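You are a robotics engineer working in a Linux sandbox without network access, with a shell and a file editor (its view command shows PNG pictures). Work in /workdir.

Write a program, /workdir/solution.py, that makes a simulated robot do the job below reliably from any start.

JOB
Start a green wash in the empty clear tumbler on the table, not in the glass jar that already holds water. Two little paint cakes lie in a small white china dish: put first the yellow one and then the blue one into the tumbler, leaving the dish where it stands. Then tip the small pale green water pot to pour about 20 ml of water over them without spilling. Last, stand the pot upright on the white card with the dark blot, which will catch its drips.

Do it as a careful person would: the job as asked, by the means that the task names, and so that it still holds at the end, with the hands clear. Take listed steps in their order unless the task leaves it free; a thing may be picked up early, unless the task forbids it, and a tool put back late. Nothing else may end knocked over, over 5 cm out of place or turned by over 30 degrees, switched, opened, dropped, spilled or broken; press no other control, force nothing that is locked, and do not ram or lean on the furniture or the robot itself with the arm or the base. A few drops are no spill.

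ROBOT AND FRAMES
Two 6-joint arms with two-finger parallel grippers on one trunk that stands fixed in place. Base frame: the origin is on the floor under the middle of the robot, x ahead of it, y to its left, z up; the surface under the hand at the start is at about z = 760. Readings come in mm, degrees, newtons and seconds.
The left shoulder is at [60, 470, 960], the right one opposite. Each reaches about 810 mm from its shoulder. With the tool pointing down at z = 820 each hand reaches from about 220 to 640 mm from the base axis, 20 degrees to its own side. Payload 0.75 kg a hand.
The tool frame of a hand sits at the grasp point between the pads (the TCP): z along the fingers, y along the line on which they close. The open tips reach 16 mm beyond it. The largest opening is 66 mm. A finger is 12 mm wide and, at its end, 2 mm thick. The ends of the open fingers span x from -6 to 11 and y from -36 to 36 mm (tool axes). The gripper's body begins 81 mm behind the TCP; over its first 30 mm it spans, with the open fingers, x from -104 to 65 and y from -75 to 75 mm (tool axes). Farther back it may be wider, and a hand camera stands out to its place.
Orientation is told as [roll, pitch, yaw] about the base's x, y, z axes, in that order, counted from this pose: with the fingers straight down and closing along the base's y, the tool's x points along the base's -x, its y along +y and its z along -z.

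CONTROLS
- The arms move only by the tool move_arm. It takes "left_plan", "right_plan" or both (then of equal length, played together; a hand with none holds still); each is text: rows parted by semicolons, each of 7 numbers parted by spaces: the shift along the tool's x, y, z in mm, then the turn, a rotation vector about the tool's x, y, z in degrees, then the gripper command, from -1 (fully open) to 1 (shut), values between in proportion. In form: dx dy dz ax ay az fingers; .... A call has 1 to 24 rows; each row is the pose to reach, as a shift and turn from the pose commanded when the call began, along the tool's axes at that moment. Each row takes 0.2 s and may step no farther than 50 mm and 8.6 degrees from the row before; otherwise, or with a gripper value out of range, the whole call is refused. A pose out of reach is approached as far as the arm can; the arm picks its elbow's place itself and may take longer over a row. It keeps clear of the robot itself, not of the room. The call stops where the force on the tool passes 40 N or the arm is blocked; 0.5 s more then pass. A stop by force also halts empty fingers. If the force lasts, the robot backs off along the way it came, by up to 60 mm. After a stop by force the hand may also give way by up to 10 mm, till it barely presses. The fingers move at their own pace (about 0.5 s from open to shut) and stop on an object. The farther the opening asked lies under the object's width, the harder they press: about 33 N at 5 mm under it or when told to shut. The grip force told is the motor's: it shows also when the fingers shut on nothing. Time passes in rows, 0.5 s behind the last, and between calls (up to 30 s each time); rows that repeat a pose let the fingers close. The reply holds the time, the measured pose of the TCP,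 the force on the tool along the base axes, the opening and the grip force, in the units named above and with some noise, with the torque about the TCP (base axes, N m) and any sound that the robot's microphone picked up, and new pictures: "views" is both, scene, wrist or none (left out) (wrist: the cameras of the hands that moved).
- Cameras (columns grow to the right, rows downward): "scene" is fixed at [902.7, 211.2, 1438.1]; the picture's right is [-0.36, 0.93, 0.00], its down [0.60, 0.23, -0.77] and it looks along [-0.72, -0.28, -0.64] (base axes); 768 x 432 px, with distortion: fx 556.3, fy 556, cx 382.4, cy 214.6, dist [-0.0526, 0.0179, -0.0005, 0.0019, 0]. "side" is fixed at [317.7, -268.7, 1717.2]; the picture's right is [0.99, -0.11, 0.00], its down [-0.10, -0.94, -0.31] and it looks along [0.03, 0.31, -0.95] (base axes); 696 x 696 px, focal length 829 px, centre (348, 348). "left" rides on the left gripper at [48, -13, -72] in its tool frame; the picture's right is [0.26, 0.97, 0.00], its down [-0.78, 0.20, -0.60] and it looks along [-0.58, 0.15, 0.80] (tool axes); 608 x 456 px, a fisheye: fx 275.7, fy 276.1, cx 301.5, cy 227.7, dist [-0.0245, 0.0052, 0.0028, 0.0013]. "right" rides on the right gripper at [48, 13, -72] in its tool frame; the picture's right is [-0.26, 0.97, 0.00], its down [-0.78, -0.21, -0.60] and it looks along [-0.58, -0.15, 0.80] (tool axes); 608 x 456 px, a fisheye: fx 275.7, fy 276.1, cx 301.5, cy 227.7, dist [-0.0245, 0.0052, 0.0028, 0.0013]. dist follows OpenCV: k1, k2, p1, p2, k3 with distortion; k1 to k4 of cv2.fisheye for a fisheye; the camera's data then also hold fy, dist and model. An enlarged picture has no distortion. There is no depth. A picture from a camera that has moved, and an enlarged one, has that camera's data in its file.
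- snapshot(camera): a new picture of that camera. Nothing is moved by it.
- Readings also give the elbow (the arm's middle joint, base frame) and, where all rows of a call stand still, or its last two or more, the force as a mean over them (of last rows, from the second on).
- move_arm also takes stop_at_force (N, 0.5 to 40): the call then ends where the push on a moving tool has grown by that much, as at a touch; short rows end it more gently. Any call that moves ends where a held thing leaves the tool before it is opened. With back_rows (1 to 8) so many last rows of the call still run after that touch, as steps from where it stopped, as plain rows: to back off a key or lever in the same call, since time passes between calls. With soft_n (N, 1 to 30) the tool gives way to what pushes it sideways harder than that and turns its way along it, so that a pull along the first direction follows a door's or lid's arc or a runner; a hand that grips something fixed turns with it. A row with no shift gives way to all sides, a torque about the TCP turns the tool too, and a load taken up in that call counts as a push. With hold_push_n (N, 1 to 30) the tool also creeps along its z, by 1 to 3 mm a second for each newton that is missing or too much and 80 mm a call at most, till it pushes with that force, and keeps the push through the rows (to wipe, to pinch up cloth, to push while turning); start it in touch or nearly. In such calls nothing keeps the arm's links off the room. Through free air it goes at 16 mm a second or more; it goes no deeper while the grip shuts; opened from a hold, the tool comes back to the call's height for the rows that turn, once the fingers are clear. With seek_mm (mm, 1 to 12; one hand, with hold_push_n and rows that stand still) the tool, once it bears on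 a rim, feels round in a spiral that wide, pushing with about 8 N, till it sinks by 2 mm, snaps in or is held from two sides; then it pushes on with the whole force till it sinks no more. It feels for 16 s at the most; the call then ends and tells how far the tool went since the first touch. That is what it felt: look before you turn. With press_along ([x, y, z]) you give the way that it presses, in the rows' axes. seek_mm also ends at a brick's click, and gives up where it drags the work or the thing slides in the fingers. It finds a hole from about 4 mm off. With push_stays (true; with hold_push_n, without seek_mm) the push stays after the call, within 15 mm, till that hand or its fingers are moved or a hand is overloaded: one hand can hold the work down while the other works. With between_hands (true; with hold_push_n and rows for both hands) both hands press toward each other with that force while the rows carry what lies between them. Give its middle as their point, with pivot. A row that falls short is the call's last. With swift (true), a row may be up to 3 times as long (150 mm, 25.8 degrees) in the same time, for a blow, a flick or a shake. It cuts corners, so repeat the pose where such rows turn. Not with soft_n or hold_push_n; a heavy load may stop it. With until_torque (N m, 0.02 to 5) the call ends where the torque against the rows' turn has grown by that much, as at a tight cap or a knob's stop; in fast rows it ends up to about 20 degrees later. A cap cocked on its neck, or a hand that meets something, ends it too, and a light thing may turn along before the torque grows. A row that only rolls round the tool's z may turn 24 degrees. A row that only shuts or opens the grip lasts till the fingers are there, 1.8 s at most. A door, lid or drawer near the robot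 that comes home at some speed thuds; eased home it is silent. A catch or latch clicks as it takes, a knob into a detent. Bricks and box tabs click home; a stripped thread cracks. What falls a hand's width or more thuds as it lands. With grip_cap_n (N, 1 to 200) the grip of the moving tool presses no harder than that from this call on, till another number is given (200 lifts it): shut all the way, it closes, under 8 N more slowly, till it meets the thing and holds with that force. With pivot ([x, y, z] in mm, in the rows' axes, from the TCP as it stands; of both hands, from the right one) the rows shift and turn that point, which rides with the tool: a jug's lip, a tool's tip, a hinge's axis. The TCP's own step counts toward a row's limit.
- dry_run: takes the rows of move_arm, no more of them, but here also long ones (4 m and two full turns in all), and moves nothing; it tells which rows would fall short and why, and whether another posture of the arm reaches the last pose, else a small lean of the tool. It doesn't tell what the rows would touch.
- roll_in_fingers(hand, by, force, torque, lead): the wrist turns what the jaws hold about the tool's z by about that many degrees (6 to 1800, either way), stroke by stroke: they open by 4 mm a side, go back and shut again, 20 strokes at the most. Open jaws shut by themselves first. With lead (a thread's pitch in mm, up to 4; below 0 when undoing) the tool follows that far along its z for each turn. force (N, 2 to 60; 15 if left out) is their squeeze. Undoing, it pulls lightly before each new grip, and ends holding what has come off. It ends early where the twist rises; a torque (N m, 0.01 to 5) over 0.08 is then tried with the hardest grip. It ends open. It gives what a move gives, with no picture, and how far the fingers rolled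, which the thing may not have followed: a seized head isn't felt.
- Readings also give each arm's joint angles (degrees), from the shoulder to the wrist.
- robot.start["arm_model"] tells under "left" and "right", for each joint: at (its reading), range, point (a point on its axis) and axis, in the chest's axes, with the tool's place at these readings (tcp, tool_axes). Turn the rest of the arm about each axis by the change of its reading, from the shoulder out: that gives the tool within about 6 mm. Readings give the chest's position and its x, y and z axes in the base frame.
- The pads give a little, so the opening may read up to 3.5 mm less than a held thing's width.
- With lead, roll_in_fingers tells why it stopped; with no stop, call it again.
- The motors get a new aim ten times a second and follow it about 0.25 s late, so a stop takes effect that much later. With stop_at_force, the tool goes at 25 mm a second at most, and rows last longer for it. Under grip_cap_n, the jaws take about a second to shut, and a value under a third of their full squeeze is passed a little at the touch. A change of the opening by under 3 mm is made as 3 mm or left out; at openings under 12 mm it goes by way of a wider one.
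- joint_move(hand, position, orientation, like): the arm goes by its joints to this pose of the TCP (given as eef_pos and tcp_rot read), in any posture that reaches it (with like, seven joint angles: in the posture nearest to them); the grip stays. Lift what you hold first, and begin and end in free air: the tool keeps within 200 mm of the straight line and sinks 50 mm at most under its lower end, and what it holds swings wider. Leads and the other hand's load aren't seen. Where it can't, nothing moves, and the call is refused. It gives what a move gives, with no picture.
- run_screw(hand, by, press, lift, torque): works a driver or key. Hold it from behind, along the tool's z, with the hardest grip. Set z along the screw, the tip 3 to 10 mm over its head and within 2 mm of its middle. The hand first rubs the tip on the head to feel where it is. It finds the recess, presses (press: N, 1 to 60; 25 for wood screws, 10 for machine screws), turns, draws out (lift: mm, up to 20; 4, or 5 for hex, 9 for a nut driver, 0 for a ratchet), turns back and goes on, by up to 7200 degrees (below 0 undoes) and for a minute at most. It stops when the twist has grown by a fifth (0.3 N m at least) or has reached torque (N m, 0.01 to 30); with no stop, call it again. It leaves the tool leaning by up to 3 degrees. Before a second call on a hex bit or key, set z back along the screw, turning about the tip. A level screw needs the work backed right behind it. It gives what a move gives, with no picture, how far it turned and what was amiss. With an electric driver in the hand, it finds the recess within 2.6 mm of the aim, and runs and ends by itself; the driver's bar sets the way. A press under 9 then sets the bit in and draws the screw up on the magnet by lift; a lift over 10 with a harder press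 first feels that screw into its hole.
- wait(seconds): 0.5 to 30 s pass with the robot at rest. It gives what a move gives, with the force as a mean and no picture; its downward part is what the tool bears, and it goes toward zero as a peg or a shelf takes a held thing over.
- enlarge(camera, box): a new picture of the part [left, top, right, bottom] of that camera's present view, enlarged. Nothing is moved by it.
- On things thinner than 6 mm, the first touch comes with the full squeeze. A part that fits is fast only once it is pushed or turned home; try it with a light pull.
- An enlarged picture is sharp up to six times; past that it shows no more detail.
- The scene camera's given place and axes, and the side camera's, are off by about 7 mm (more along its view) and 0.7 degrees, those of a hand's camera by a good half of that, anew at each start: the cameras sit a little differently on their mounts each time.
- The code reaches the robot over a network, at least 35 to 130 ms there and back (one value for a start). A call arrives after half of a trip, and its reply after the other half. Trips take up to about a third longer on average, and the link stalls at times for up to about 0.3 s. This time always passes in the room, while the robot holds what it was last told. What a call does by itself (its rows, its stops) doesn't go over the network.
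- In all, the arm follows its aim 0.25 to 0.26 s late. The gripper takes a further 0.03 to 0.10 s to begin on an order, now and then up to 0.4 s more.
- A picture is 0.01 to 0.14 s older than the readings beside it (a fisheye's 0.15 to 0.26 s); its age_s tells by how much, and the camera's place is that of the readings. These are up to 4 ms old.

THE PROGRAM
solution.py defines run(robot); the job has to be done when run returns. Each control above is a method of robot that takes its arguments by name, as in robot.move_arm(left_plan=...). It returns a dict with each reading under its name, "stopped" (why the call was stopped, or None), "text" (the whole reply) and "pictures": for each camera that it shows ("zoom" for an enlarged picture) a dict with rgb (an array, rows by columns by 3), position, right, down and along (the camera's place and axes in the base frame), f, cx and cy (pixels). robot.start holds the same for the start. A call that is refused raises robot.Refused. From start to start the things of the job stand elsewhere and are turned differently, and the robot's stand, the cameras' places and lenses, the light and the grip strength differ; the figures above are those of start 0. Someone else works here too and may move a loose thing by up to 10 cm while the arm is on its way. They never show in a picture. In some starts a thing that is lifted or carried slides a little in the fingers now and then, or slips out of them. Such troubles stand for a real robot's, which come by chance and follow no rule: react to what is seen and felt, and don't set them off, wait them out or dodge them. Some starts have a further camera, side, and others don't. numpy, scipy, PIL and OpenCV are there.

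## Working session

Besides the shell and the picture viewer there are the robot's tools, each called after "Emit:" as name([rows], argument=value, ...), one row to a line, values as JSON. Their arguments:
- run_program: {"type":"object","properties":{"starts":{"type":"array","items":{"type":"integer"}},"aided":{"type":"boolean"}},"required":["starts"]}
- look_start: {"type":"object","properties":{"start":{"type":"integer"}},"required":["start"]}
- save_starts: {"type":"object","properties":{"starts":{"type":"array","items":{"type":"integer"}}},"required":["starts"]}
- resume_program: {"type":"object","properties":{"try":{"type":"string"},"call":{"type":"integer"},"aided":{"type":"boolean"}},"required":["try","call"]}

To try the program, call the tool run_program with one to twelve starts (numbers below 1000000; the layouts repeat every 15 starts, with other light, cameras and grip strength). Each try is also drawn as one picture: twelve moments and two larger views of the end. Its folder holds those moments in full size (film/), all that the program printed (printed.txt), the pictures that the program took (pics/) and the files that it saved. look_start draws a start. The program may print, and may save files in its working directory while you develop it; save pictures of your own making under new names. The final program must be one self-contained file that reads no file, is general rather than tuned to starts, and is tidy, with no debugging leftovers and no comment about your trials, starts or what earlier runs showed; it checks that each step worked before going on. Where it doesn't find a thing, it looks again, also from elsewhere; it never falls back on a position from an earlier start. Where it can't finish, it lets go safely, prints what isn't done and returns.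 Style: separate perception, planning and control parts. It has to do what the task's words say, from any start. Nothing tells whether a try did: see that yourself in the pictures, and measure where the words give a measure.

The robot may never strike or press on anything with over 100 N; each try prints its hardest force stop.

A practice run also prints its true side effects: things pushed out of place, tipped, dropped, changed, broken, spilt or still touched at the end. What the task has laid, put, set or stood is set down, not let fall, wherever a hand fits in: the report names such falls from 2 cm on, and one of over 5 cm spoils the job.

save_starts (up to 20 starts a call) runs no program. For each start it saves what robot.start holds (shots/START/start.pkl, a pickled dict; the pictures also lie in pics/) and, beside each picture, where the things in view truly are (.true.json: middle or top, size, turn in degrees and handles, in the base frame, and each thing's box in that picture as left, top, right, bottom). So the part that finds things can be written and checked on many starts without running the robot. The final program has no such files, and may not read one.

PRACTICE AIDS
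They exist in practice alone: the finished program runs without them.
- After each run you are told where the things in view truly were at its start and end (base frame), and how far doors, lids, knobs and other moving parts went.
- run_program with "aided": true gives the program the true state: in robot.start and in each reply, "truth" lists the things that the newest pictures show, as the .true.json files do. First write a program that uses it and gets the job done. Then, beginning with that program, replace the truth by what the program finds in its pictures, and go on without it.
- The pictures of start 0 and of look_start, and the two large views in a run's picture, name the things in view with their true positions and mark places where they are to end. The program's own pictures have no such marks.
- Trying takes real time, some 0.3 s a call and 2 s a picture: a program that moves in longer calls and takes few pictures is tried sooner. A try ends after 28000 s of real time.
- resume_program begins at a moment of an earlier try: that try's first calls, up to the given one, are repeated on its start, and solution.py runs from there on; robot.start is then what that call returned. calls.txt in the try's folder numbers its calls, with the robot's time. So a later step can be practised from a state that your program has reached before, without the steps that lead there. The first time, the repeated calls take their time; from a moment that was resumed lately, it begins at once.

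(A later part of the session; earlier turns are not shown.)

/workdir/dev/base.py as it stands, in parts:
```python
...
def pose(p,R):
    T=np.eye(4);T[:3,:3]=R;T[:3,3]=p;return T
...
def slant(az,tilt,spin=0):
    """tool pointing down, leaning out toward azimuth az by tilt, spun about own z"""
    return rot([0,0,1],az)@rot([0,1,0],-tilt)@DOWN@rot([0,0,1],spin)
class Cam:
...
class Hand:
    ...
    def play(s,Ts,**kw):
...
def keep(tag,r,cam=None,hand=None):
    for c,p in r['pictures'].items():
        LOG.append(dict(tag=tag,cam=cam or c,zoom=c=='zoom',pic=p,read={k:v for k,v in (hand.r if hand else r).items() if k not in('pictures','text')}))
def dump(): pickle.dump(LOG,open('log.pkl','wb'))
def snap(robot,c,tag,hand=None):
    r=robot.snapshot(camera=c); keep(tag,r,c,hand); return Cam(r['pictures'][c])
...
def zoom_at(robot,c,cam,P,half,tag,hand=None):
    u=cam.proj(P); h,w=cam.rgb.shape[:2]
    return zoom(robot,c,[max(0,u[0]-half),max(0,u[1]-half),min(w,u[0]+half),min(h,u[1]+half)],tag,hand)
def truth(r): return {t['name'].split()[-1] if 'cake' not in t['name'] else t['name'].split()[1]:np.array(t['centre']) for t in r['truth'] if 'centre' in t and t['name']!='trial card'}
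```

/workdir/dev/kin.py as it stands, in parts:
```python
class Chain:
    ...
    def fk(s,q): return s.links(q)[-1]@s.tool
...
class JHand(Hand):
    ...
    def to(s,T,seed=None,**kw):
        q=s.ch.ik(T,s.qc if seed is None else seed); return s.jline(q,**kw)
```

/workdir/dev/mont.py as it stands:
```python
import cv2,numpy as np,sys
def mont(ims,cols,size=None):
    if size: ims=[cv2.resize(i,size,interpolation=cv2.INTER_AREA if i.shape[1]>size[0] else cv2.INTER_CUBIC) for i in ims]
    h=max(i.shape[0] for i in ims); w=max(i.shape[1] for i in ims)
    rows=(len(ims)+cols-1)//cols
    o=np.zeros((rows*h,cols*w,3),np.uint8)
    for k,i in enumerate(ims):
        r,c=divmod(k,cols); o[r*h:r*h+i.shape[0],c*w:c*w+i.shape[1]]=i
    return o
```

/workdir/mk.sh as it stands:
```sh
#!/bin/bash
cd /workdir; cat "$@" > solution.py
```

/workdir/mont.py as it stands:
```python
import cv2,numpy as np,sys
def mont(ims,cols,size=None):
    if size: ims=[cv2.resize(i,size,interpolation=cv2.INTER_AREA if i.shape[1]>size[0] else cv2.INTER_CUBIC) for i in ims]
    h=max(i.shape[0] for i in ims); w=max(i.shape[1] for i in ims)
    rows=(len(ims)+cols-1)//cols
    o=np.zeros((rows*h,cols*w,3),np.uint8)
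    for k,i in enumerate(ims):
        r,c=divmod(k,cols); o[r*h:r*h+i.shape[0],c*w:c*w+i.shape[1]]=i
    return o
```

View /workdir/v/a.png

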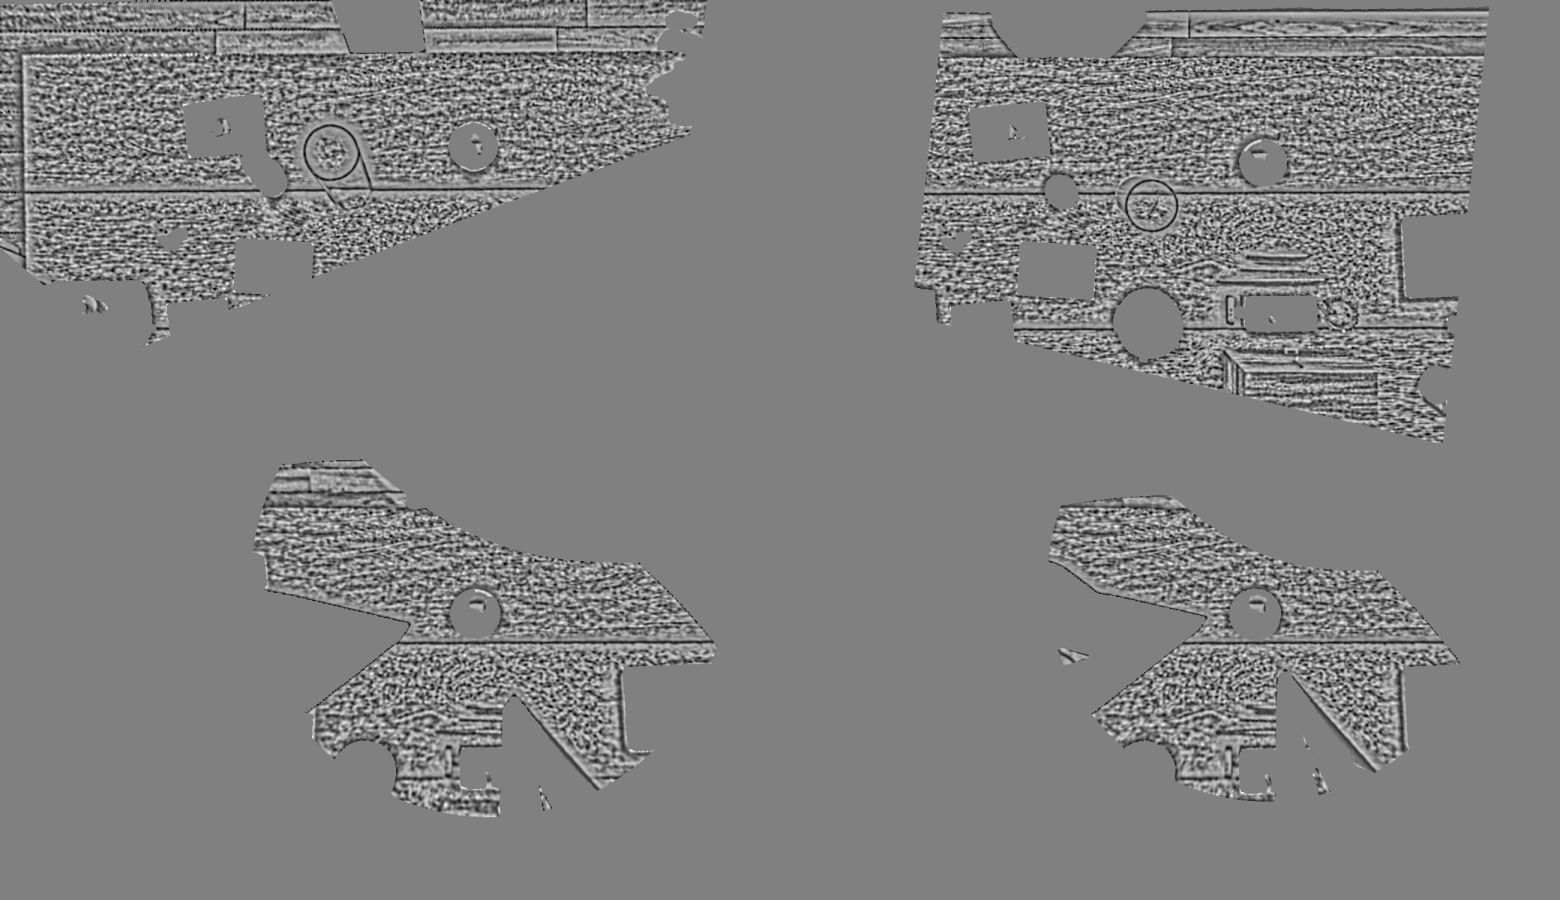

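```bash
cd /workdir
cat > dev/e4.py <<'E'
def run(robot):
    np.set_printoptions(suppress=True,precision=2,linewidth=200)
    L=JHand(robot,'left');R=JHand(robot,'right')
    R.to(pose([300,-480,1050],slant(0,0)),seed=[0,0,90,0,80,0])
    D=[]
    for rad,tilt in [(330,0),(480,0),(570,0),(640,22),(560,50)]:
        L.to(pose([60+rad*0.7,470-rad*0.714,930],slant(-45.6,tilt)),seed=[45,20,80,0,60,0])
        q0=L.qc.copy()
        for rate in [0.5,0.12]:
            for d in [2,2.6,3.2,-1,-1.6,-2.2]:
                q=q0+d*np.array([1,1,1,1,1,1]); n=int(np.ceil(np.abs(q-L.qc).max()/(rate if abs(d) not in (2,1) else 0.5)))
                L.play([L.ch.fk(L.qc+(q-L.qc)*t) for t in np.arange(1,n+1)/n]); L.qc=q
                D.append([rad,rate,d,*(L.qc-L.q)])
    np.save('lag.npy',np.array(D))
E
./mk.sh dev/base.py dev/kin.py dev/e4.py
```

```text
(no output)
```

Emit:
run_program(starts=[0,1])

```text
start 0: the program ran to its end; ended at 111 s after 66 calls; force stops 0; side effects: none; picture: runs/006_start0/film.png
truly, at the start (base frame, mm): lemon yellow cake middle [420.0, 201.0, 768.0], turned -90.0 degrees; spare rinsing glass middle [483.0, -3.0, 806.0], turned 97.0 degrees; cobalt blue cake middle [430.0, 190.0, 776.0], turned -92.0 degrees; celadon water pot middle [471.0, -132.0, 787.0], turned 164.0 degrees; blotted card middle [375.0, -214.0, 761.0], turned 96.0 degrees; china tinting dish middle [425.0, 200.0, 772.0], turned -90.0 degrees
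truly, at the end (base frame, mm): lemon yellow cake middle [420.0, 201.0, 768.0], turned -90.0 degrees; spare rinsing glass middle [483.0, -3.0, 806.0], turned 97.0 degrees; cobalt blue cake middle [430.0, 190.0, 776.0], turned -92.0 degrees; celadon water pot middle [471.0, -132.0, 787.0], turned 164.0 degrees; blotted card middle [375.0, -214.0, 761.0], turned 96.0 degrees; china tinting dish middle [425.0, 200.0, 772.0], turned -90.0 degrees; quill pen middle [584.0, 239.0, 763.0], turned -91.0 degrees; brown pencil stub middle [596.0, 233.0, 762.0], turned -92.0 degrees; fine red brush middle [609.0, 239.0, 761.0], turned -91.0 degrees; gilt ink stick middle [674.0, 154.0, 764.0], turned -90.0 degrees; dip pen middle [625.0, 228.0, 764.0], turned -90.0 degrees; right ribbon tab middle [678.0, 166.0, 763.0], turned to -1.0 degrees (shut 0.0, open 50.0); slate inkstone middle [692.0, 15.0, 770.0], turned -90.0 degrees; gamboge lump middle [686.0, 220.0, 776.0], turned -90.0 degrees; slant palette middle [676.0, 233.0, 772.0], turned -90.0 degrees; wooden cover middle [675.0, 231.0, 763.0], turned -90.0 degrees
truly, parts that move: embosser lever turns from 0 (shut) to 50 (open) degrees: -0 at the start, -0 to -0 on the way, -0 at the end; embossing die slides from 0 (shut) to 12 (open) mm: 0 at the start, 0 to 0 on the way, 0 at the end; right ribbon tab turns from 0 (shut) to 50 (open) degrees: -1 at the start, -1 to -1 on the way, -1 at the end

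start 1: the program ran to its end; ended at 110 s after 66 calls; force stops 0; side effects: none; picture: runs/006_start1/film.png
truly, at the start (base frame, mm): lemon yellow cake middle [520.0, 201.0, 768.0], turned -90.0 degrees; spare rinsing glass middle [419.0, 74.0, 806.0], turned 163.0 degrees; cobalt blue cake middle [531.0, 190.0, 776.0], turned -92.0 degrees; celadon water pot middle [530.0, -172.0, 787.0], turned -67.0 degrees; blotted card middle [411.0, -115.0, 761.0], turned 119.0 degrees; china tinting dish middle [525.0, 200.0, 772.0], turned -90.0 degrees
truly, at the end (base frame, mm): lemon yellow cake middle [520.0, 201.0, 768.0], turned -90.0 degrees; spare rinsing glass middle [419.0, 74.0, 806.0], turned 163.0 degrees; cobalt blue cake middle [531.0, 190.0, 776.0], turned -92.0 degrees; celadon water pot middle [530.0, -172.0, 787.0], turned -67.0 degrees; blotted card middle [411.0, -115.0, 761.0], turned 119.0 degrees; china tinting dish middle [525.0, 200.0, 772.0], turned -90.0 degrees; slate inkstone middle [718.0, 15.0, 770.0], turned -90.0 degrees; quill pen middle [684.0, 239.0, 763.0], turned -91.0 degrees; trial card middle [633.0, -135.0, 761.0], turned -94.0 degrees; brown pencil stub middle [696.0, 233.0, 762.0], turned -92.0 degrees; fine red brush middle [709.0, 239.0, 761.0], turned -91.0 degrees; dip pen middle [725.0, 228.0, 764.0], turned -90.0 degrees; supply drawer middle [582.0, -100.0, 665.0], slid to 0.0 (shut 0.0, open 320.0); gilt ink stick middle [774.0, 153.0, 764.0], turned -90.0 degrees; right ribbon tab middle [778.0, 166.0, 763.0], turned to -1.0 degrees (shut 0.0, open 50.0); slant palette middle [776.0, 233.0, 772.0], turned -90.0 degrees
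truly, parts that move: embosser lever turns from 0 (shut) to 50 (open) degrees: -0 at the start, -0 to -0 on the way, -0 at the end; supply drawer slides from 0 (shut) to 320 (open) mm: 0 at the start, 0 to 0 on the way, 0 at the end; right ribbon tab turns from 0 (shut) to 50 (open) degrees: -1 at the start, -1 to -1 on the way, -1 at the end
```

```bash
cd /workdir; python3 -c "
import numpy as np
np.set_printoptions(suppress=True,precision=2,linewidth=200)
for s in [0,1]:
    D=np.load(f'runs/006_start{s}/lag.npy').reshape(5,2,2,3,9)
    for p in range(5):
        for r in range(2):
            u=D[p,r,0,1:,3:];d=D[p,r,1,1:,3:]
            print(s,D[p,r,0,0,:2],'+',u.mean(0),'-',d.mean(0),'scat',(np.abs(u[0]-u[1])+np.abs(d[0]-d[1]))/2)
"
```

```text
0 [330.    0.5] + [0.21 0.9  0.22 0.   0.25 0.47] - [ 0.07 -1.02 -0.31 -0.55 -0.37  0.24] scat [0.06 0.11 0.07 0.16 0.05 0.16]
0 [330.     0.12] + [ 0.21  0.71  0.29 -0.06  0.19  0.15] - [ 0.04 -0.95 -0.29 -0.56 -0.2   0.21] scat [0.08 0.25 0.04 0.08 0.22 0.16]
0 [480.    0.5] + [ 0.26  0.61  0.33 -0.01  0.08  0.48] - [-0.21 -1.94 -0.06 -0.42 -0.59 -0.15] scat [0.05 0.09 0.05 0.08 0.09 0.14]
0 [480.     0.12] + [ 0.26  0.6   0.18 -0.07  0.15  0.45] - [-0.12 -1.81  0.09 -0.48 -0.58 -0.14] scat [0.09 0.15 0.21 0.16 0.16 0.18]
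0 [570.    0.5] + [ 0.17 -0.02  0.82 -0.06 -0.38  0.24] - [-0.   -2.76  1.18 -0.45 -0.93  0.  ] scat [0.09 0.13 0.29 0.18 0.35 0.03]
0 [570.     0.12] + [ 0.14 -0.09  0.81 -0.03 -0.15  0.03] - [-0.09 -2.43  1.27 -0.48 -0.74  0.11] scat [0.12 0.12 0.85 0.21 0.58 0.15]
0 [640.    0.5] + [ 0.2   0.23  0.69 -0.06 -0.13  0.24] - [-0.11 -2.68  0.76 -0.5  -0.81  0.14] scat [0.03 0.37 0.51 0.09 0.25 0.14]
0 [640.     0.12] + [ 0.14  0.04  0.78 -0.05 -0.08  0.18] - [-0.08 -2.6   0.79 -0.6  -0.71  0.15] scat [0.1  0.26 0.53 0.23 0.44 0.07]
0 [560.    0.5] + [-0.03  0.39  0.53  0.92  0.19 -1.06] - [-0.2  -1.68 -0.31 -3.32 -0.52  3.07] scat [0.01 0.07 0.14 0.98 0.24 0.95]
0 [560.     0.12] + [ 0.11  0.47  0.35 -0.87 -0.16  0.81] - [-0.13 -1.62 -0.18 -2.38 -0.7   2.11] scat [0.07 0.03 0.19 0.92 0.51 1.07]
1 [330.    0.5] + [0.18 0.89 0.27 0.14 0.32 0.19] - [ 0.   -0.7  -0.55 -0.4  -0.19  0.15] scat [0.24 0.06 0.15 0.13 0.14 0.47]
1 [330.     0.12] + [0.17 0.82 0.29 0.07 0.22 0.15] - [-0.12 -0.92 -0.3  -0.22 -0.26  0.  ] scat [0.1  0.08 0.03 0.24 0.08 0.06]
1 [480.    0.5] + [0.16 0.66 0.39 0.24 0.16 0.29] - [-0.18 -1.6  -0.25 -0.34 -0.34 -0.15] scat [0.14 0.07 0.14 0.21 0.1  0.3 ]
1 [480.     0.12] + [0.06 0.57 0.35 0.13 0.02 0.01] - [-0.29 -1.66 -0.07 -0.22 -0.32 -0.44] scat [0.15 0.19 0.16 0.15 0.18 0.04]
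1 [570.    0.5] + [ 0.15  0.15  1.03  0.16 -0.32  0.25] - [-0.2  -3.03  2.37 -0.3  -1.54 -0.11] scat [0.16 0.09 0.38 0.11 0.34 0.06]
1 [570.     0.12] + [ 0.06  0.13  0.57 -0.04 -0.23 -0.02] - [-0.11 -2.35  1.38 -0.25 -1.08 -0.17] scat [0.03 0.11 0.43 0.03 0.45 0.02]
1 [640.    0.5] + [ 0.02  0.18  0.37  0.36 -0.22 -0.18] - [-0.23 -2.4   0.8  -0.14 -0.71 -0.12] scat [0.11 0.21 0.66 0.2  0.22 0.16]
1 [640.     0.12] + [ 0.15  0.13  0.43  0.19 -0.34  0.09] - [-0.16 -2.37  0.82 -0.34 -0.66  0.02] scat [0.07 0.15 0.13 0.15 0.16 0.04]
1 [560.    0.5] + [ 0.01  0.64  0.57  0.93 -0.27 -0.95] - [-0.23 -1.43 -0.17 -0.83 -0.48  0.65] scat [0.08 0.11 0.32 1.4  0.31 1.89]
1 [560.     0.12] + [ 0.08  0.6   0.33  0.75 -0.04 -0.76] - [-0.27 -1.48 -0.29  0.14 -0.44 -0.2 ] scat [0.18 0.14 0.18 1.74 0.12 1.99]
```

```bash
cd /workdir
cat > dev/e5.py <<'E'
def run(robot):
    L=JHand(robot,'left');R=JHand(robot,'right')
    keep('start',robot.start)
    t=truth(robot.start); tr={x['name']:x for x in robot.start['truth']}
    def look(H,P,tilt=0,spin=0,daz=0,tag='p',views='wrist'):
        sg=1 if H.h=='left' else -1
        az=np.degrees(np.arctan2(P[1]-470*sg,P[0]-60)); rad=np.hypot(P[1]-470*sg,P[0]-60)
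        tilt=max(tilt,np.degrees(np.arcsin(np.clip((rad-560)/200,0,1))))
        H.to(pose(P,slant(az+daz,tilt,spin)),seed=[-az*sg,20,80,0,60,0],views=views); keep(tag,H.r)
        for x in H.r['truth']: tr[x['name']]=x
        t.update(truth(H.r))
    look(L,[330,300,1060],tag='survey');look(R,[330,-270,1060],tag='survey')
    look(L,[400,170,940],tag='survey');look(R,[400,-140,940],tag='survey')
    look(R,[260,-480,1060],views='none');look(L,[260,480,1060],views='none')
    sc=snap(robot,'scene','clear')
    if 'side' in robot.start['pictures']: snap(robot,'side','clear')
    D=t['dish']*[1,1,0];G=t['glass']*[1,1,0];P=t['pot']*[1,1,0];C=t['card']*[1,1,0]
    look(L,D+[0,0,900],tag='dishw');zoom_at(robot,'left',Cam(L.r['pictures']['left']),t['dish'],90,'dish',L)
    look(L,D+[0,0,890],spin=-60,tag='dishw');zoom_at(robot,'left',Cam(L.r['pictures']['left']),t['dish'],90,'dish',L)
    look(L,G+[0,0,910],tag='glassw');zoom_at(robot,'left',Cam(L.r['pictures']['left']),t['glass']+[0,0,30],130,'glass',L)
    look(L,[260,480,1060],views='none')
    H=R if P[1]<50 else L
    look(H,P+[0,0,900],tilt=10,tag='potw');zoom_at(robot,H.h,Cam(H.r['pictures'][H.h]),t['pot']+[0,0,10],75,'pot',H)
    look(H,P+[0,0,900],tilt=40,tag='potw');zoom_at(robot,H.h,Cam(H.r['pictures'][H.h]),t['pot']+[0,0,10],85,'pot',H)
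    look(H,C+[0,0,920],tilt=20,tag='cardw')
    dump(); pickle.dump((tr,robot.start['arm_model']),open('truth.pkl','wb'))
E
./mk.sh dev/base.py dev/kin.py dev/e5.py
```

```text
(no output)
```

Emit:
run_program(starts=[0,3,7,12,14,19,20,26], aided=true)

```text
start 0: the program ran to its end; ended at 36 s after 20 calls; force stops 0; side effects: none; picture: runs/007_start0/film.png
truly, at the start (base frame, mm): lemon yellow cake middle [420.0, 201.0, 768.0], turned -90.0 degrees; spare rinsing glass middle [483.0, -3.0, 806.0], turned 97.0 degrees; cobalt blue cake middle [430.0, 190.0, 776.0], turned -92.0 degrees; celadon water pot middle [471.0, -132.0, 787.0], turned 164.0 degrees; blotted card middle [375.0, -214.0, 761.0], turned 96.0 degrees; china tinting dish middle [425.0, 200.0, 772.0], turned -90.0 degrees
truly, at the end (base frame, mm): lemon yellow cake middle [420.0, 201.0, 768.0], turned -90.0 degrees; spare rinsing glass middle [483.0, -3.0, 806.0], turned 97.0 degrees; cobalt blue cake middle [430.0, 190.0, 776.0], turned -92.0 degrees; celadon water pot middle [471.0, -132.0, 787.0], turned 164.0 degrees; blotted card middle [375.0, -214.0, 761.0], turned 96.0 degrees; trial card middle [607.0, -135.0, 761.0], turned -94.0 degrees; embosser lever middle [617.0, -410.0, 969.0], turned to -0.0 degrees (shut 0.0, open 50.0); small presentation card middle [697.0, -260.0, 761.0], turned -84.0 degrees; embossing die middle [682.0, -410.0, 817.0], slid to 0.0 (shut 0.0, open 12.0); slate inkstone middle [692.0, 15.0, 770.0], turned -90.0 degrees; soapstone seal middle [762.0, -110.0, 794.0], turned -82.0 degrees; seal paste lid middle [777.0, -180.0, 783.0], turned -90.0 degrees; pot of red seal paste middle [777.0, -180.0, 772.0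], turned -90.0 degrees; china tinting dish middle [425.0, 200.0, 772.0], turned -90.0 degrees; watercolour block middle [582.0, 535.0, 765.0], turned -87.0 degrees
truly, parts that move: embosser lever turns from 0 (shut) to 50 (open) degrees: -0 at the start, -0 to -0 on the way, -0 at the end; embossing die slides from 0 (shut) to 12 (open) mm: 0 at the start, 0 to 0 on the way, 0 at the end; right ribbon tab turns from 0 (shut) to 50 (open) degrees: -1 at the start, -1 to -1 on the way, -1 at the end

start 3: the program ran to its end; ended at 33 s after 20 calls; force stops 0; side effects: none; picture: runs/007_start3/film.png
truly, at the start (base frame, mm): lemon yellow cake middle [370.0, 351.0, 768.0], turned -90.0 degrees; spare rinsing glass middle [286.0, 230.0, 806.0], turned -23.0 degrees; cobalt blue cake middle [380.0, 340.0, 776.0], turned -92.0 degrees; celadon water pot middle [438.0, 167.0, 787.0], turned 112.0 degrees; blotted card middle [304.0, 30.0, 761.0], turned 27.0 degrees; embosser lever middle [567.0, -260.0, 969.0], turned to -0.0 degrees (shut 0.0, open 50.0); china tinting dish middle [375.0, 350.0, 772.0], turned -90.0 degrees; embossing die middle [632.0, -260.0, 817.0], slid to 0.0 (shut 0.0, open 12.0); quill pen middle [534.0, 389.0, 763.0], turned -91.0 degrees; brown pencil stub middle [546.0, 383.0, 762.0], turned -92.0 degrees; fine red brush middle [559.0, 389.0, 761.0], turned -91.0 degrees; dip pen middle [575.0, 378.0, 764.0], turned -90.0 degrees
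truly, at the end (base frame, mm): lemon yellow cake middle [370.0, 351.0, 768.0], turned -90.0 degrees; spare rinsing glass middle [286.0, 230.0, 806.0], turned -23.0 degrees; cobalt blue cake middle [380.0, 340.0, 776.0], turned -92.0 degrees; celadon water pot middle [438.0, 167.0, 787.0], turned 112.0 degrees; blotted card middle [304.0, 30.0, 761.0], turned 27.0 degrees; trial card middle [550.0, 15.0, 761.0], turned -94.0 degrees; china tinting dish middle [375.0, 350.0, 772.0], turned -90.0 degrees; slate inkstone middle [635.0, 165.0, 770.0], turned -90.0 degrees; embosser lever middle [567.0, -260.0, 969.0], turned to -0.0 degrees (shut 0.0, open 50.0); small presentation card middle [640.0, -110.0, 761.0], turned -84.0 degrees; soapstone seal middle [705.0, 40.0, 794.0], turned -82.0 degrees; gilt ink stick middle [624.0, 304.0, 764.0], turned -90.0 degrees; seal paste lid middle [720.0, -30.0, 783.0], turned -90.0 degrees; pot of red seal paste middle [720.0, -30.0, 772.0], turned -90.0 degrees; quill pen middle [534.0, 389.0, 763.0], turned -91.0 degrees; brown pencil stub middle [546.0, 383.0, 762.0], turned -92.0 degrees
truly, parts that move: embosser lever turns from 0 (shut) to 50 (open) degrees: -0 at the start, -0 to -0 on the way, -0 at the end; embossing die slides from 0 (shut) to 12 (open) mm: 0 at the start, 0 to 0 on the way, 0 at the end; right ribbon tab turns from 0 (shut) to 50 (open) degrees: -1 at the start, -1 to -1 on the way, -1 at the end; brass hook turns from 0 (shut) to 80 (open) degrees: -0 at the start, -0 to -0 on the way, -0 at the end; brass drawer pull turns from 0 (shut) to 85 (open) degrees: 0 at the start, 0 to 0 on the way, 0 at the end; left ribbon tab turns from 0 (shut) to 50 (open) degrees: -0 at the start, -0 to -0 on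 the way, -0 at the end

start 7: the program ran to its end; ended at 36 s after 20 calls; force stops 0; side effects: none; picture: runs/007_start7/film.png
truly, at the start (base frame, mm): lemon yellow cake middle [420.0, 201.0, 768.0], turned -90.0 degrees; spare rinsing glass middle [484.0, 50.0, 806.0], turned -140.0 degrees; cobalt blue cake middle [430.0, 190.0, 776.0], turned -92.0 degrees; celadon water pot middle [489.0, -167.0, 787.0], turned -155.0 degrees; blotted card middle [320.0, -171.0, 761.0], turned -129.0 degrees; china tinting dish middle [425.0, 200.0, 772.0], turned -90.0 degrees; trial card middle [600.0, -135.0, 761.0], turned -94.0 degrees; quill pen middle [584.0, 239.0, 763.0], turned -91.0 degrees; embosser lever middle [617.0, -410.0, 969.0], turned to -0.0 degrees (shut 0.0, open 50.0); brown pencil stub middle [596.0, 233.0, 762.0], turned -92.0 degrees; fine red brush middle [609.0, 239.0, 761.0], turned -91.0 degrees; dip pen middle [625.0, 228.0, 764.0], turned -90.0 degrees
truly, at the end (base frame, mm): lemon yellow cake middle [420.0, 201.0, 768.0], turned -90.0 degrees; spare rinsing glass middle [484.0, 50.0, 806.0], turned -140.0 degrees; cobalt blue cake middle [430.0, 190.0, 776.0], turned -92.0 degrees; celadon water pot middle [489.0, -167.0, 787.0], turned -155.0 degrees; blotted card middle [320.0, -171.0, 761.0], turned -129.0 degrees; trial card middle [600.0, -135.0, 761.0], turned -94.0 degrees; embosser lever middle [617.0, -410.0, 969.0], turned to -0.0 degrees (shut 0.0, open 50.0); small presentation card middle [690.0, -260.0, 761.0], turned -84.0 degrees; china tinting dish middle [425.0, 200.0, 772.0], turned -90.0 degrees; slate inkstone middle [685.0, 15.0, 770.0], turned -90.0 degrees; watercolour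 block middle [582.0, 535.0, 765.0], turned -87.0 degrees; embossing die middle [682.0, -410.0, 817.0], slid to 0.0 (shut 0.0, open 12.0)
truly, parts that move: embosser lever turns from 0 (shut) to 50 (open) degrees: -0 at the start, -0 to -0 on the way, -0 at the end; right ribbon tab turns from 0 (shut) to 50 (open) degrees: -1 at the start, -1 to -1 on the way, -1 at the end; embossing die slides from 0 (shut) to 12 (open) mm: 0 at the start, 0 to 0 on the way, 0 at the end

start 12: the program ran to its end; ended at 35 s after 20 calls; force stops 0; side effects: none; picture: runs/007_start12/film.png
truly, at the start (base frame, mm): lemon yellow cake middle [470.0, 151.0, 768.0], turned -90.0 degrees; spare rinsing glass middle [354.0, 78.0, 806.0], turned 122.0 degrees; cobalt blue cake middle [480.0, 140.0, 776.0], turned -92.0 degrees; celadon water pot middle [461.0, -47.0, 787.0], turned -78.0 degrees; blotted card middle [395.0, -182.0, 761.0], turned -162.0 degrees; china tinting dish middle [475.0, 150.0, 772.0], turned -90.0 degrees
truly, at the end (base frame, mm): lemon yellow cake middle [470.0, 151.0, 768.0], turned -90.0 degrees; spare rinsing glass middle [354.0, 78.0, 806.0], turned 122.0 degrees; cobalt blue cake middle [480.0, 140.0, 776.0], turned -92.0 degrees; celadon water pot middle [461.0, -47.0, 787.0], turned -78.0 degrees; blotted card middle [395.0, -182.0, 761.0], turned -162.0 degrees; trial card middle [586.0, -185.0, 761.0], turned -94.0 degrees; slate inkstone middle [671.0, -35.0, 770.0], turned -90.0 degrees; small presentation card middle [676.0, -310.0, 761.0], turned -84.0 degrees; china tinting dish middle [475.0, 150.0, 772.0], turned -90.0 degrees; soapstone seal middle [741.0, -160.0, 794.0], turned -82.0 degrees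; seal paste lid middle [756.0, -230.0, 783.0], turned -90.0 degrees; pot of red seal paste middle [756.0, -230.0, 772.0], turned -90.0 degrees; embosser lever middle [667.0, -460.0, 969.0], turned to -0.0 degrees (shut 0.0, open 50.0)
truly, parts that move: embosser lever turns from 0 (shut) to 50 (open) degrees: -0 at the start, -0 to -0 on the way, -0 at the end

start 14: the program ran to its end; ended at 36 s after 20 calls; force stops 0; side effects: none; picture: runs/007_start14/film.png
truly, at the start (base frame, mm): lemon yellow cake middle [370.0, 151.0, 768.0], turned -90.0 degrees; spare rinsing glass middle [337.0, 39.0, 806.0], turned -178.0 degrees; cobalt blue cake middle [380.0, 140.0, 776.0], turned -92.0 degrees; celadon water pot middle [418.0, -74.0, 787.0], turned 123.0 degrees; blotted card middle [284.0, -89.0, 761.0], turned -21.0 degrees; china tinting dish middle [375.0, 150.0, 772.0], turned -90.0 degrees; quill pen middle [534.0, 189.0, 763.0], turned -91.0 degrees; brown pencil stub middle [546.0, 183.0, 762.0], turned -92.0 degrees; fine red brush middle [559.0, 189.0, 761.0], turned -91.0 degrees; dip pen middle [575.0, 178.0, 764.0], turned -90.0 degrees
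truly, at the end (base frame, mm): lemon yellow cake middle [370.0, 151.0, 768.0], turned -90.0 degrees; spare rinsing glass middle [284.0, 37.0, 806.0], turned -179.0 degrees; cobalt blue cake middle [380.0, 140.0, 776.0], turned -92.0 degrees; celadon water pot middle [418.0, -74.0, 787.0], turned 123.0 degrees; blotted card middle [284.0, -89.0, 761.0], turned -21.0 degrees; china tinting dish middle [375.0, 150.0, 772.0], turned -90.0 degrees; trial card middle [584.0, -185.0, 761.0], turned -94.0 degrees; watercolour block middle [532.0, 485.0, 765.0], turned -87.0 degrees; quill pen middle [534.0, 189.0, 763.0], turned -91.0 degrees; brown pencil stub middle [546.0, 183.0, 762.0], turned -92.0 degrees; slate inkstone middle [669.0, -35.0, 770.0], turned -90.0 degrees; fine red brush middle [559.0, 189.0, 761.0], turned -91.0 degrees; gilt ink stick middle [624.0, 104.0, 764.0], turned -90.0 degrees; dip pen middle [575.0, 178.0, 764.0], turned -90.0 degrees; mop brush middle [485.0, 720.0, 765.0], turned 88.0 degrees; green round brush middle [517.0, 714.0, 764.0], turned 90.0 degrees
truly, parts that move: embosser lever turns from 0 (shut) to 50 (open) degrees: -0 at the start, -0 to -0 on the way, -0 at the end; embossing die slides from 0 (shut) to 12 (open) mm: 0 at the start, 0 to 0 on the way, 0 at the end; left ribbon tab turns from 0 (shut) to 50 (open) degrees: -0 at the start, -0 to -0 on the way, -0 at the end; brass drawer pull turns from 0 (shut) to 85 (open) degrees: 0 at the start, 0 to 0 on the way, 0 at the end; colour box lid turns from 0 (shut) to 100 (open) degrees: -0 at the start, -0 to -0 on the way, -0 at the end; brass hook turns from 0 (shut) to 80 (open) degrees: -0 at the start, -0 to -0 on the way, -0 at the end

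start 19: the program ran to its end; ended at 35 s after 20 calls; force stops 0; side effects: none; picture: runs/007_start19/film.png
truly, at the start (base frame, mm): lemon yellow cake middle [470.0, 201.0, 768.0], turned -90.0 degrees; spare rinsing glass middle [539.0, 85.0, 806.0], turned 69.0 degrees; cobalt blue cake middle [481.0, 190.0, 776.0], turned -92.0 degrees; celadon water pot middle [511.0, -57.0, 787.0], turned -82.0 degrees; blotted card middle [417.0, -103.0, 761.0], turned -112.0 degrees; china tinting dish middle [475.0, 200.0, 772.0], turned -90.0 degrees
truly, at the end (base frame, mm): lemon yellow cake middle [470.0, 201.0, 768.0], turned -90.0 degrees; spare rinsing glass middle [539.0, 85.0, 806.0], turned 69.0 degrees; cobalt blue cake middle [481.0, 190.0, 776.0], turned -92.0 degrees; celadon water pot middle [511.0, -57.0, 787.0], turned -82.0 degrees; blotted card middle [417.0, -103.0, 761.0], turned -112.0 degrees; china tinting dish middle [475.0, 200.0, 772.0], turned -90.0 degrees; trial card middle [719.0, -135.0, 761.0], turned -94.0 degrees; embosser lever middle [667.0, -410.0, 969.0], turned to -0.0 degrees (shut 0.0, open 50.0); gilt ink stick middle [724.0, 153.0, 764.0], turned -90.0 degrees; quill pen middle [634.0, 239.0, 763.0], turned -91.0 degrees; brown pencil stub middle [646.0, 233.0, 762.0], turned -92.0 degrees; slate inkstone middle [804.0, 15.0, 770.0], turned -90.0 degrees; right ribbon tab middle [728.0, 166.0, 763.0], turned to -1.0 degrees (shut 0.0, open 50.0); fine red brush middle [659.0, 239.0, 761.0], turned -91.0 degrees; dip pen middle [675.0, 228.0, 764.0], turned -90.0 degrees
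truly, parts that move: embosser lever turns from 0 (shut) to 50 (open) degrees: -0 at the start, -0 to -0 on the way, -0 at the end; right ribbon tab turns from 0 (shut) to 50 (open) degrees: -1 at the start, -1 to -1 on the way, -1 at the end; brass hook turns from 0 (shut) to 80 (open) degrees: -0 at the start, -0 to -0 on the way, -0 at the end

start 20: the program ran to its end; ended at 36 s after 20 calls; force stops 0; side effects: none; picture: runs/007_start20/film.png
truly, at the start (base frame, mm): lemon yellow cake middle [420.0, 201.0, 768.0], turned -90.0 degrees; spare rinsing glass middle [493.0, 3.0, 806.0], turned -166.0 degrees; cobalt blue cake middle [431.0, 190.0, 776.0], turned -92.0 degrees; celadon water pot middle [488.0, -94.0, 787.0], turned -113.0 degrees; blotted card middle [371.0, -165.0, 761.0], turned -111.0 degrees; china tinting dish middle [425.0, 200.0, 772.0], turned -90.0 degrees
truly, at the end (base frame, mm): lemon yellow cake middle [420.0, 201.0, 768.0], turned -90.0 degrees; spare rinsing glass middle [579.0, -18.0, 806.0], turned -167.0 degrees; cobalt blue cake middle [431.0, 190.0, 776.0], turned -92.0 degrees; celadon water pot middle [488.0, -94.0, 787.0], turned -113.0 degrees; blotted card middle [371.0, -165.0, 761.0], turned -111.0 degrees; trial card middle [624.0, -135.0, 761.0], turned -94.0 degrees; embosser lever middle [617.0, -410.0, 969.0], turned to -0.0 degrees (shut 0.0, open 50.0); china tinting dish middle [425.0, 200.0, 772.0], turned -90.0 degrees; small presentation card middle [714.0, -260.0, 761.0], turned -84.0 degrees; slate inkstone middle [709.0, 15.0, 770.0], turned -90.0 degrees; embossing die middle [682.0, -410.0, 817.0], slid to 0.0 (shut 0.0, open 12.0); soapstone seal middle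 [779.0, -110.0, 794.0], turned -82.0 degrees; seal paste lid middle [794.0, -180.0, 783.0], turned -90.0 degrees; pot of red seal paste middle [794.0, -180.0, 772.0], turned -90.0 degrees
truly, parts that move: embosser lever turns from 0 (shut) to 50 (open) degrees: -0 at the start, -0 to -0 on the way, -0 at the end; embossing die slides from 0 (shut) to 12 (open) mm: 0 at the start, 0 to 0 on the way, 0 at the end; left ribbon tab turns from 0 (shut) to 50 (open) degrees: -0 at the start, -0 to -0 on the way, -0 at the end; right ribbon tab turns from 0 (shut) to 50 (open) degrees: -1 at the start, -1 to -1 on the way, -1 at the end

start 26: the program ran to its end; ended at 36 s after 20 calls; force stops 0; side effects: none; picture: runs/007_start26/film.png
truly, at the start (base frame, mm): lemon yellow cake middle [470.0, 151.0, 768.0], turned -90.0 degrees; spare rinsing glass middle [487.0, -1.0, 806.0], turned 67.0 degrees; cobalt blue cake middle [480.0, 140.0, 776.0], turned -92.0 degrees; celadon water pot middle [542.0, -132.0, 787.0], turned -138.0 degrees; blotted card middle [399.0, -224.0, 761.0], turned 3.0 degrees; china tinting dish middle [475.0, 150.0, 772.0], turned -90.0 degrees
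truly, at the end (base frame, mm): lemon yellow cake middle [470.0, 151.0, 768.0], turned -90.0 degrees; spare rinsing glass middle [469.0, 68.0, 806.0], turned 73.0 degrees; cobalt blue cake middle [480.0, 140.0, 776.0], turned -92.0 degrees; celadon water pot middle [542.0, -132.0, 787.0], turned -138.0 degrees; blotted card middle [399.0, -224.0, 761.0], turned 3.0 degrees; trial card middle [691.0, -185.0, 761.0], turned -94.0 degrees; embosser lever middle [667.0, -460.0, 969.0], turned to -0.0 degrees (shut 0.0, open 50.0); china tinting dish middle [475.0, 150.0, 772.0], turned -90.0 degrees; small presentation card middle [781.0, -310.0, 761.0], turned -84.0 degrees; embossing die middle [732.0, -460.0, 817.0], slid to 0.0 (shut 0.0, open 12.0); slate inkstone middle [776.0, -35.0, 770.0], turned -90.0 degrees
truly, parts that move: embosser lever turns from 0 (shut) to 50 (open) degrees: -0 at the start, -0 to -0 on the way, -0 at the end; right ribbon tab turns from 0 (shut) to 50 (open) degrees: -1 at the start, -1 to -1 on the way, -1 at the end; embossing die slides from 0 (shut) to 12 (open) mm: 0 at the start, 0 to 0 on the way, 0 at the end
```

```bash
cd /workdir
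python3 -c "
from mont import *
import pickle
ims=[]
for s in [0,3,7,12,14,19,20,26]:
    L=pickle.load(open(f'runs/007_start{s}/log.pkl','rb'))
    g=lambda t,k=0:[l['pic']['rgb'][...,::-1] for l in L if l['tag']==t][k]
    ims.append([g('dish'),g('glass'),g('pot'),g('pot',1)])
cv2.imwrite('v/a.png',mont([ims[s][k] for k in range(4) for s in range(8)],8,(200,200)))
"
```

```text
(no output)
```

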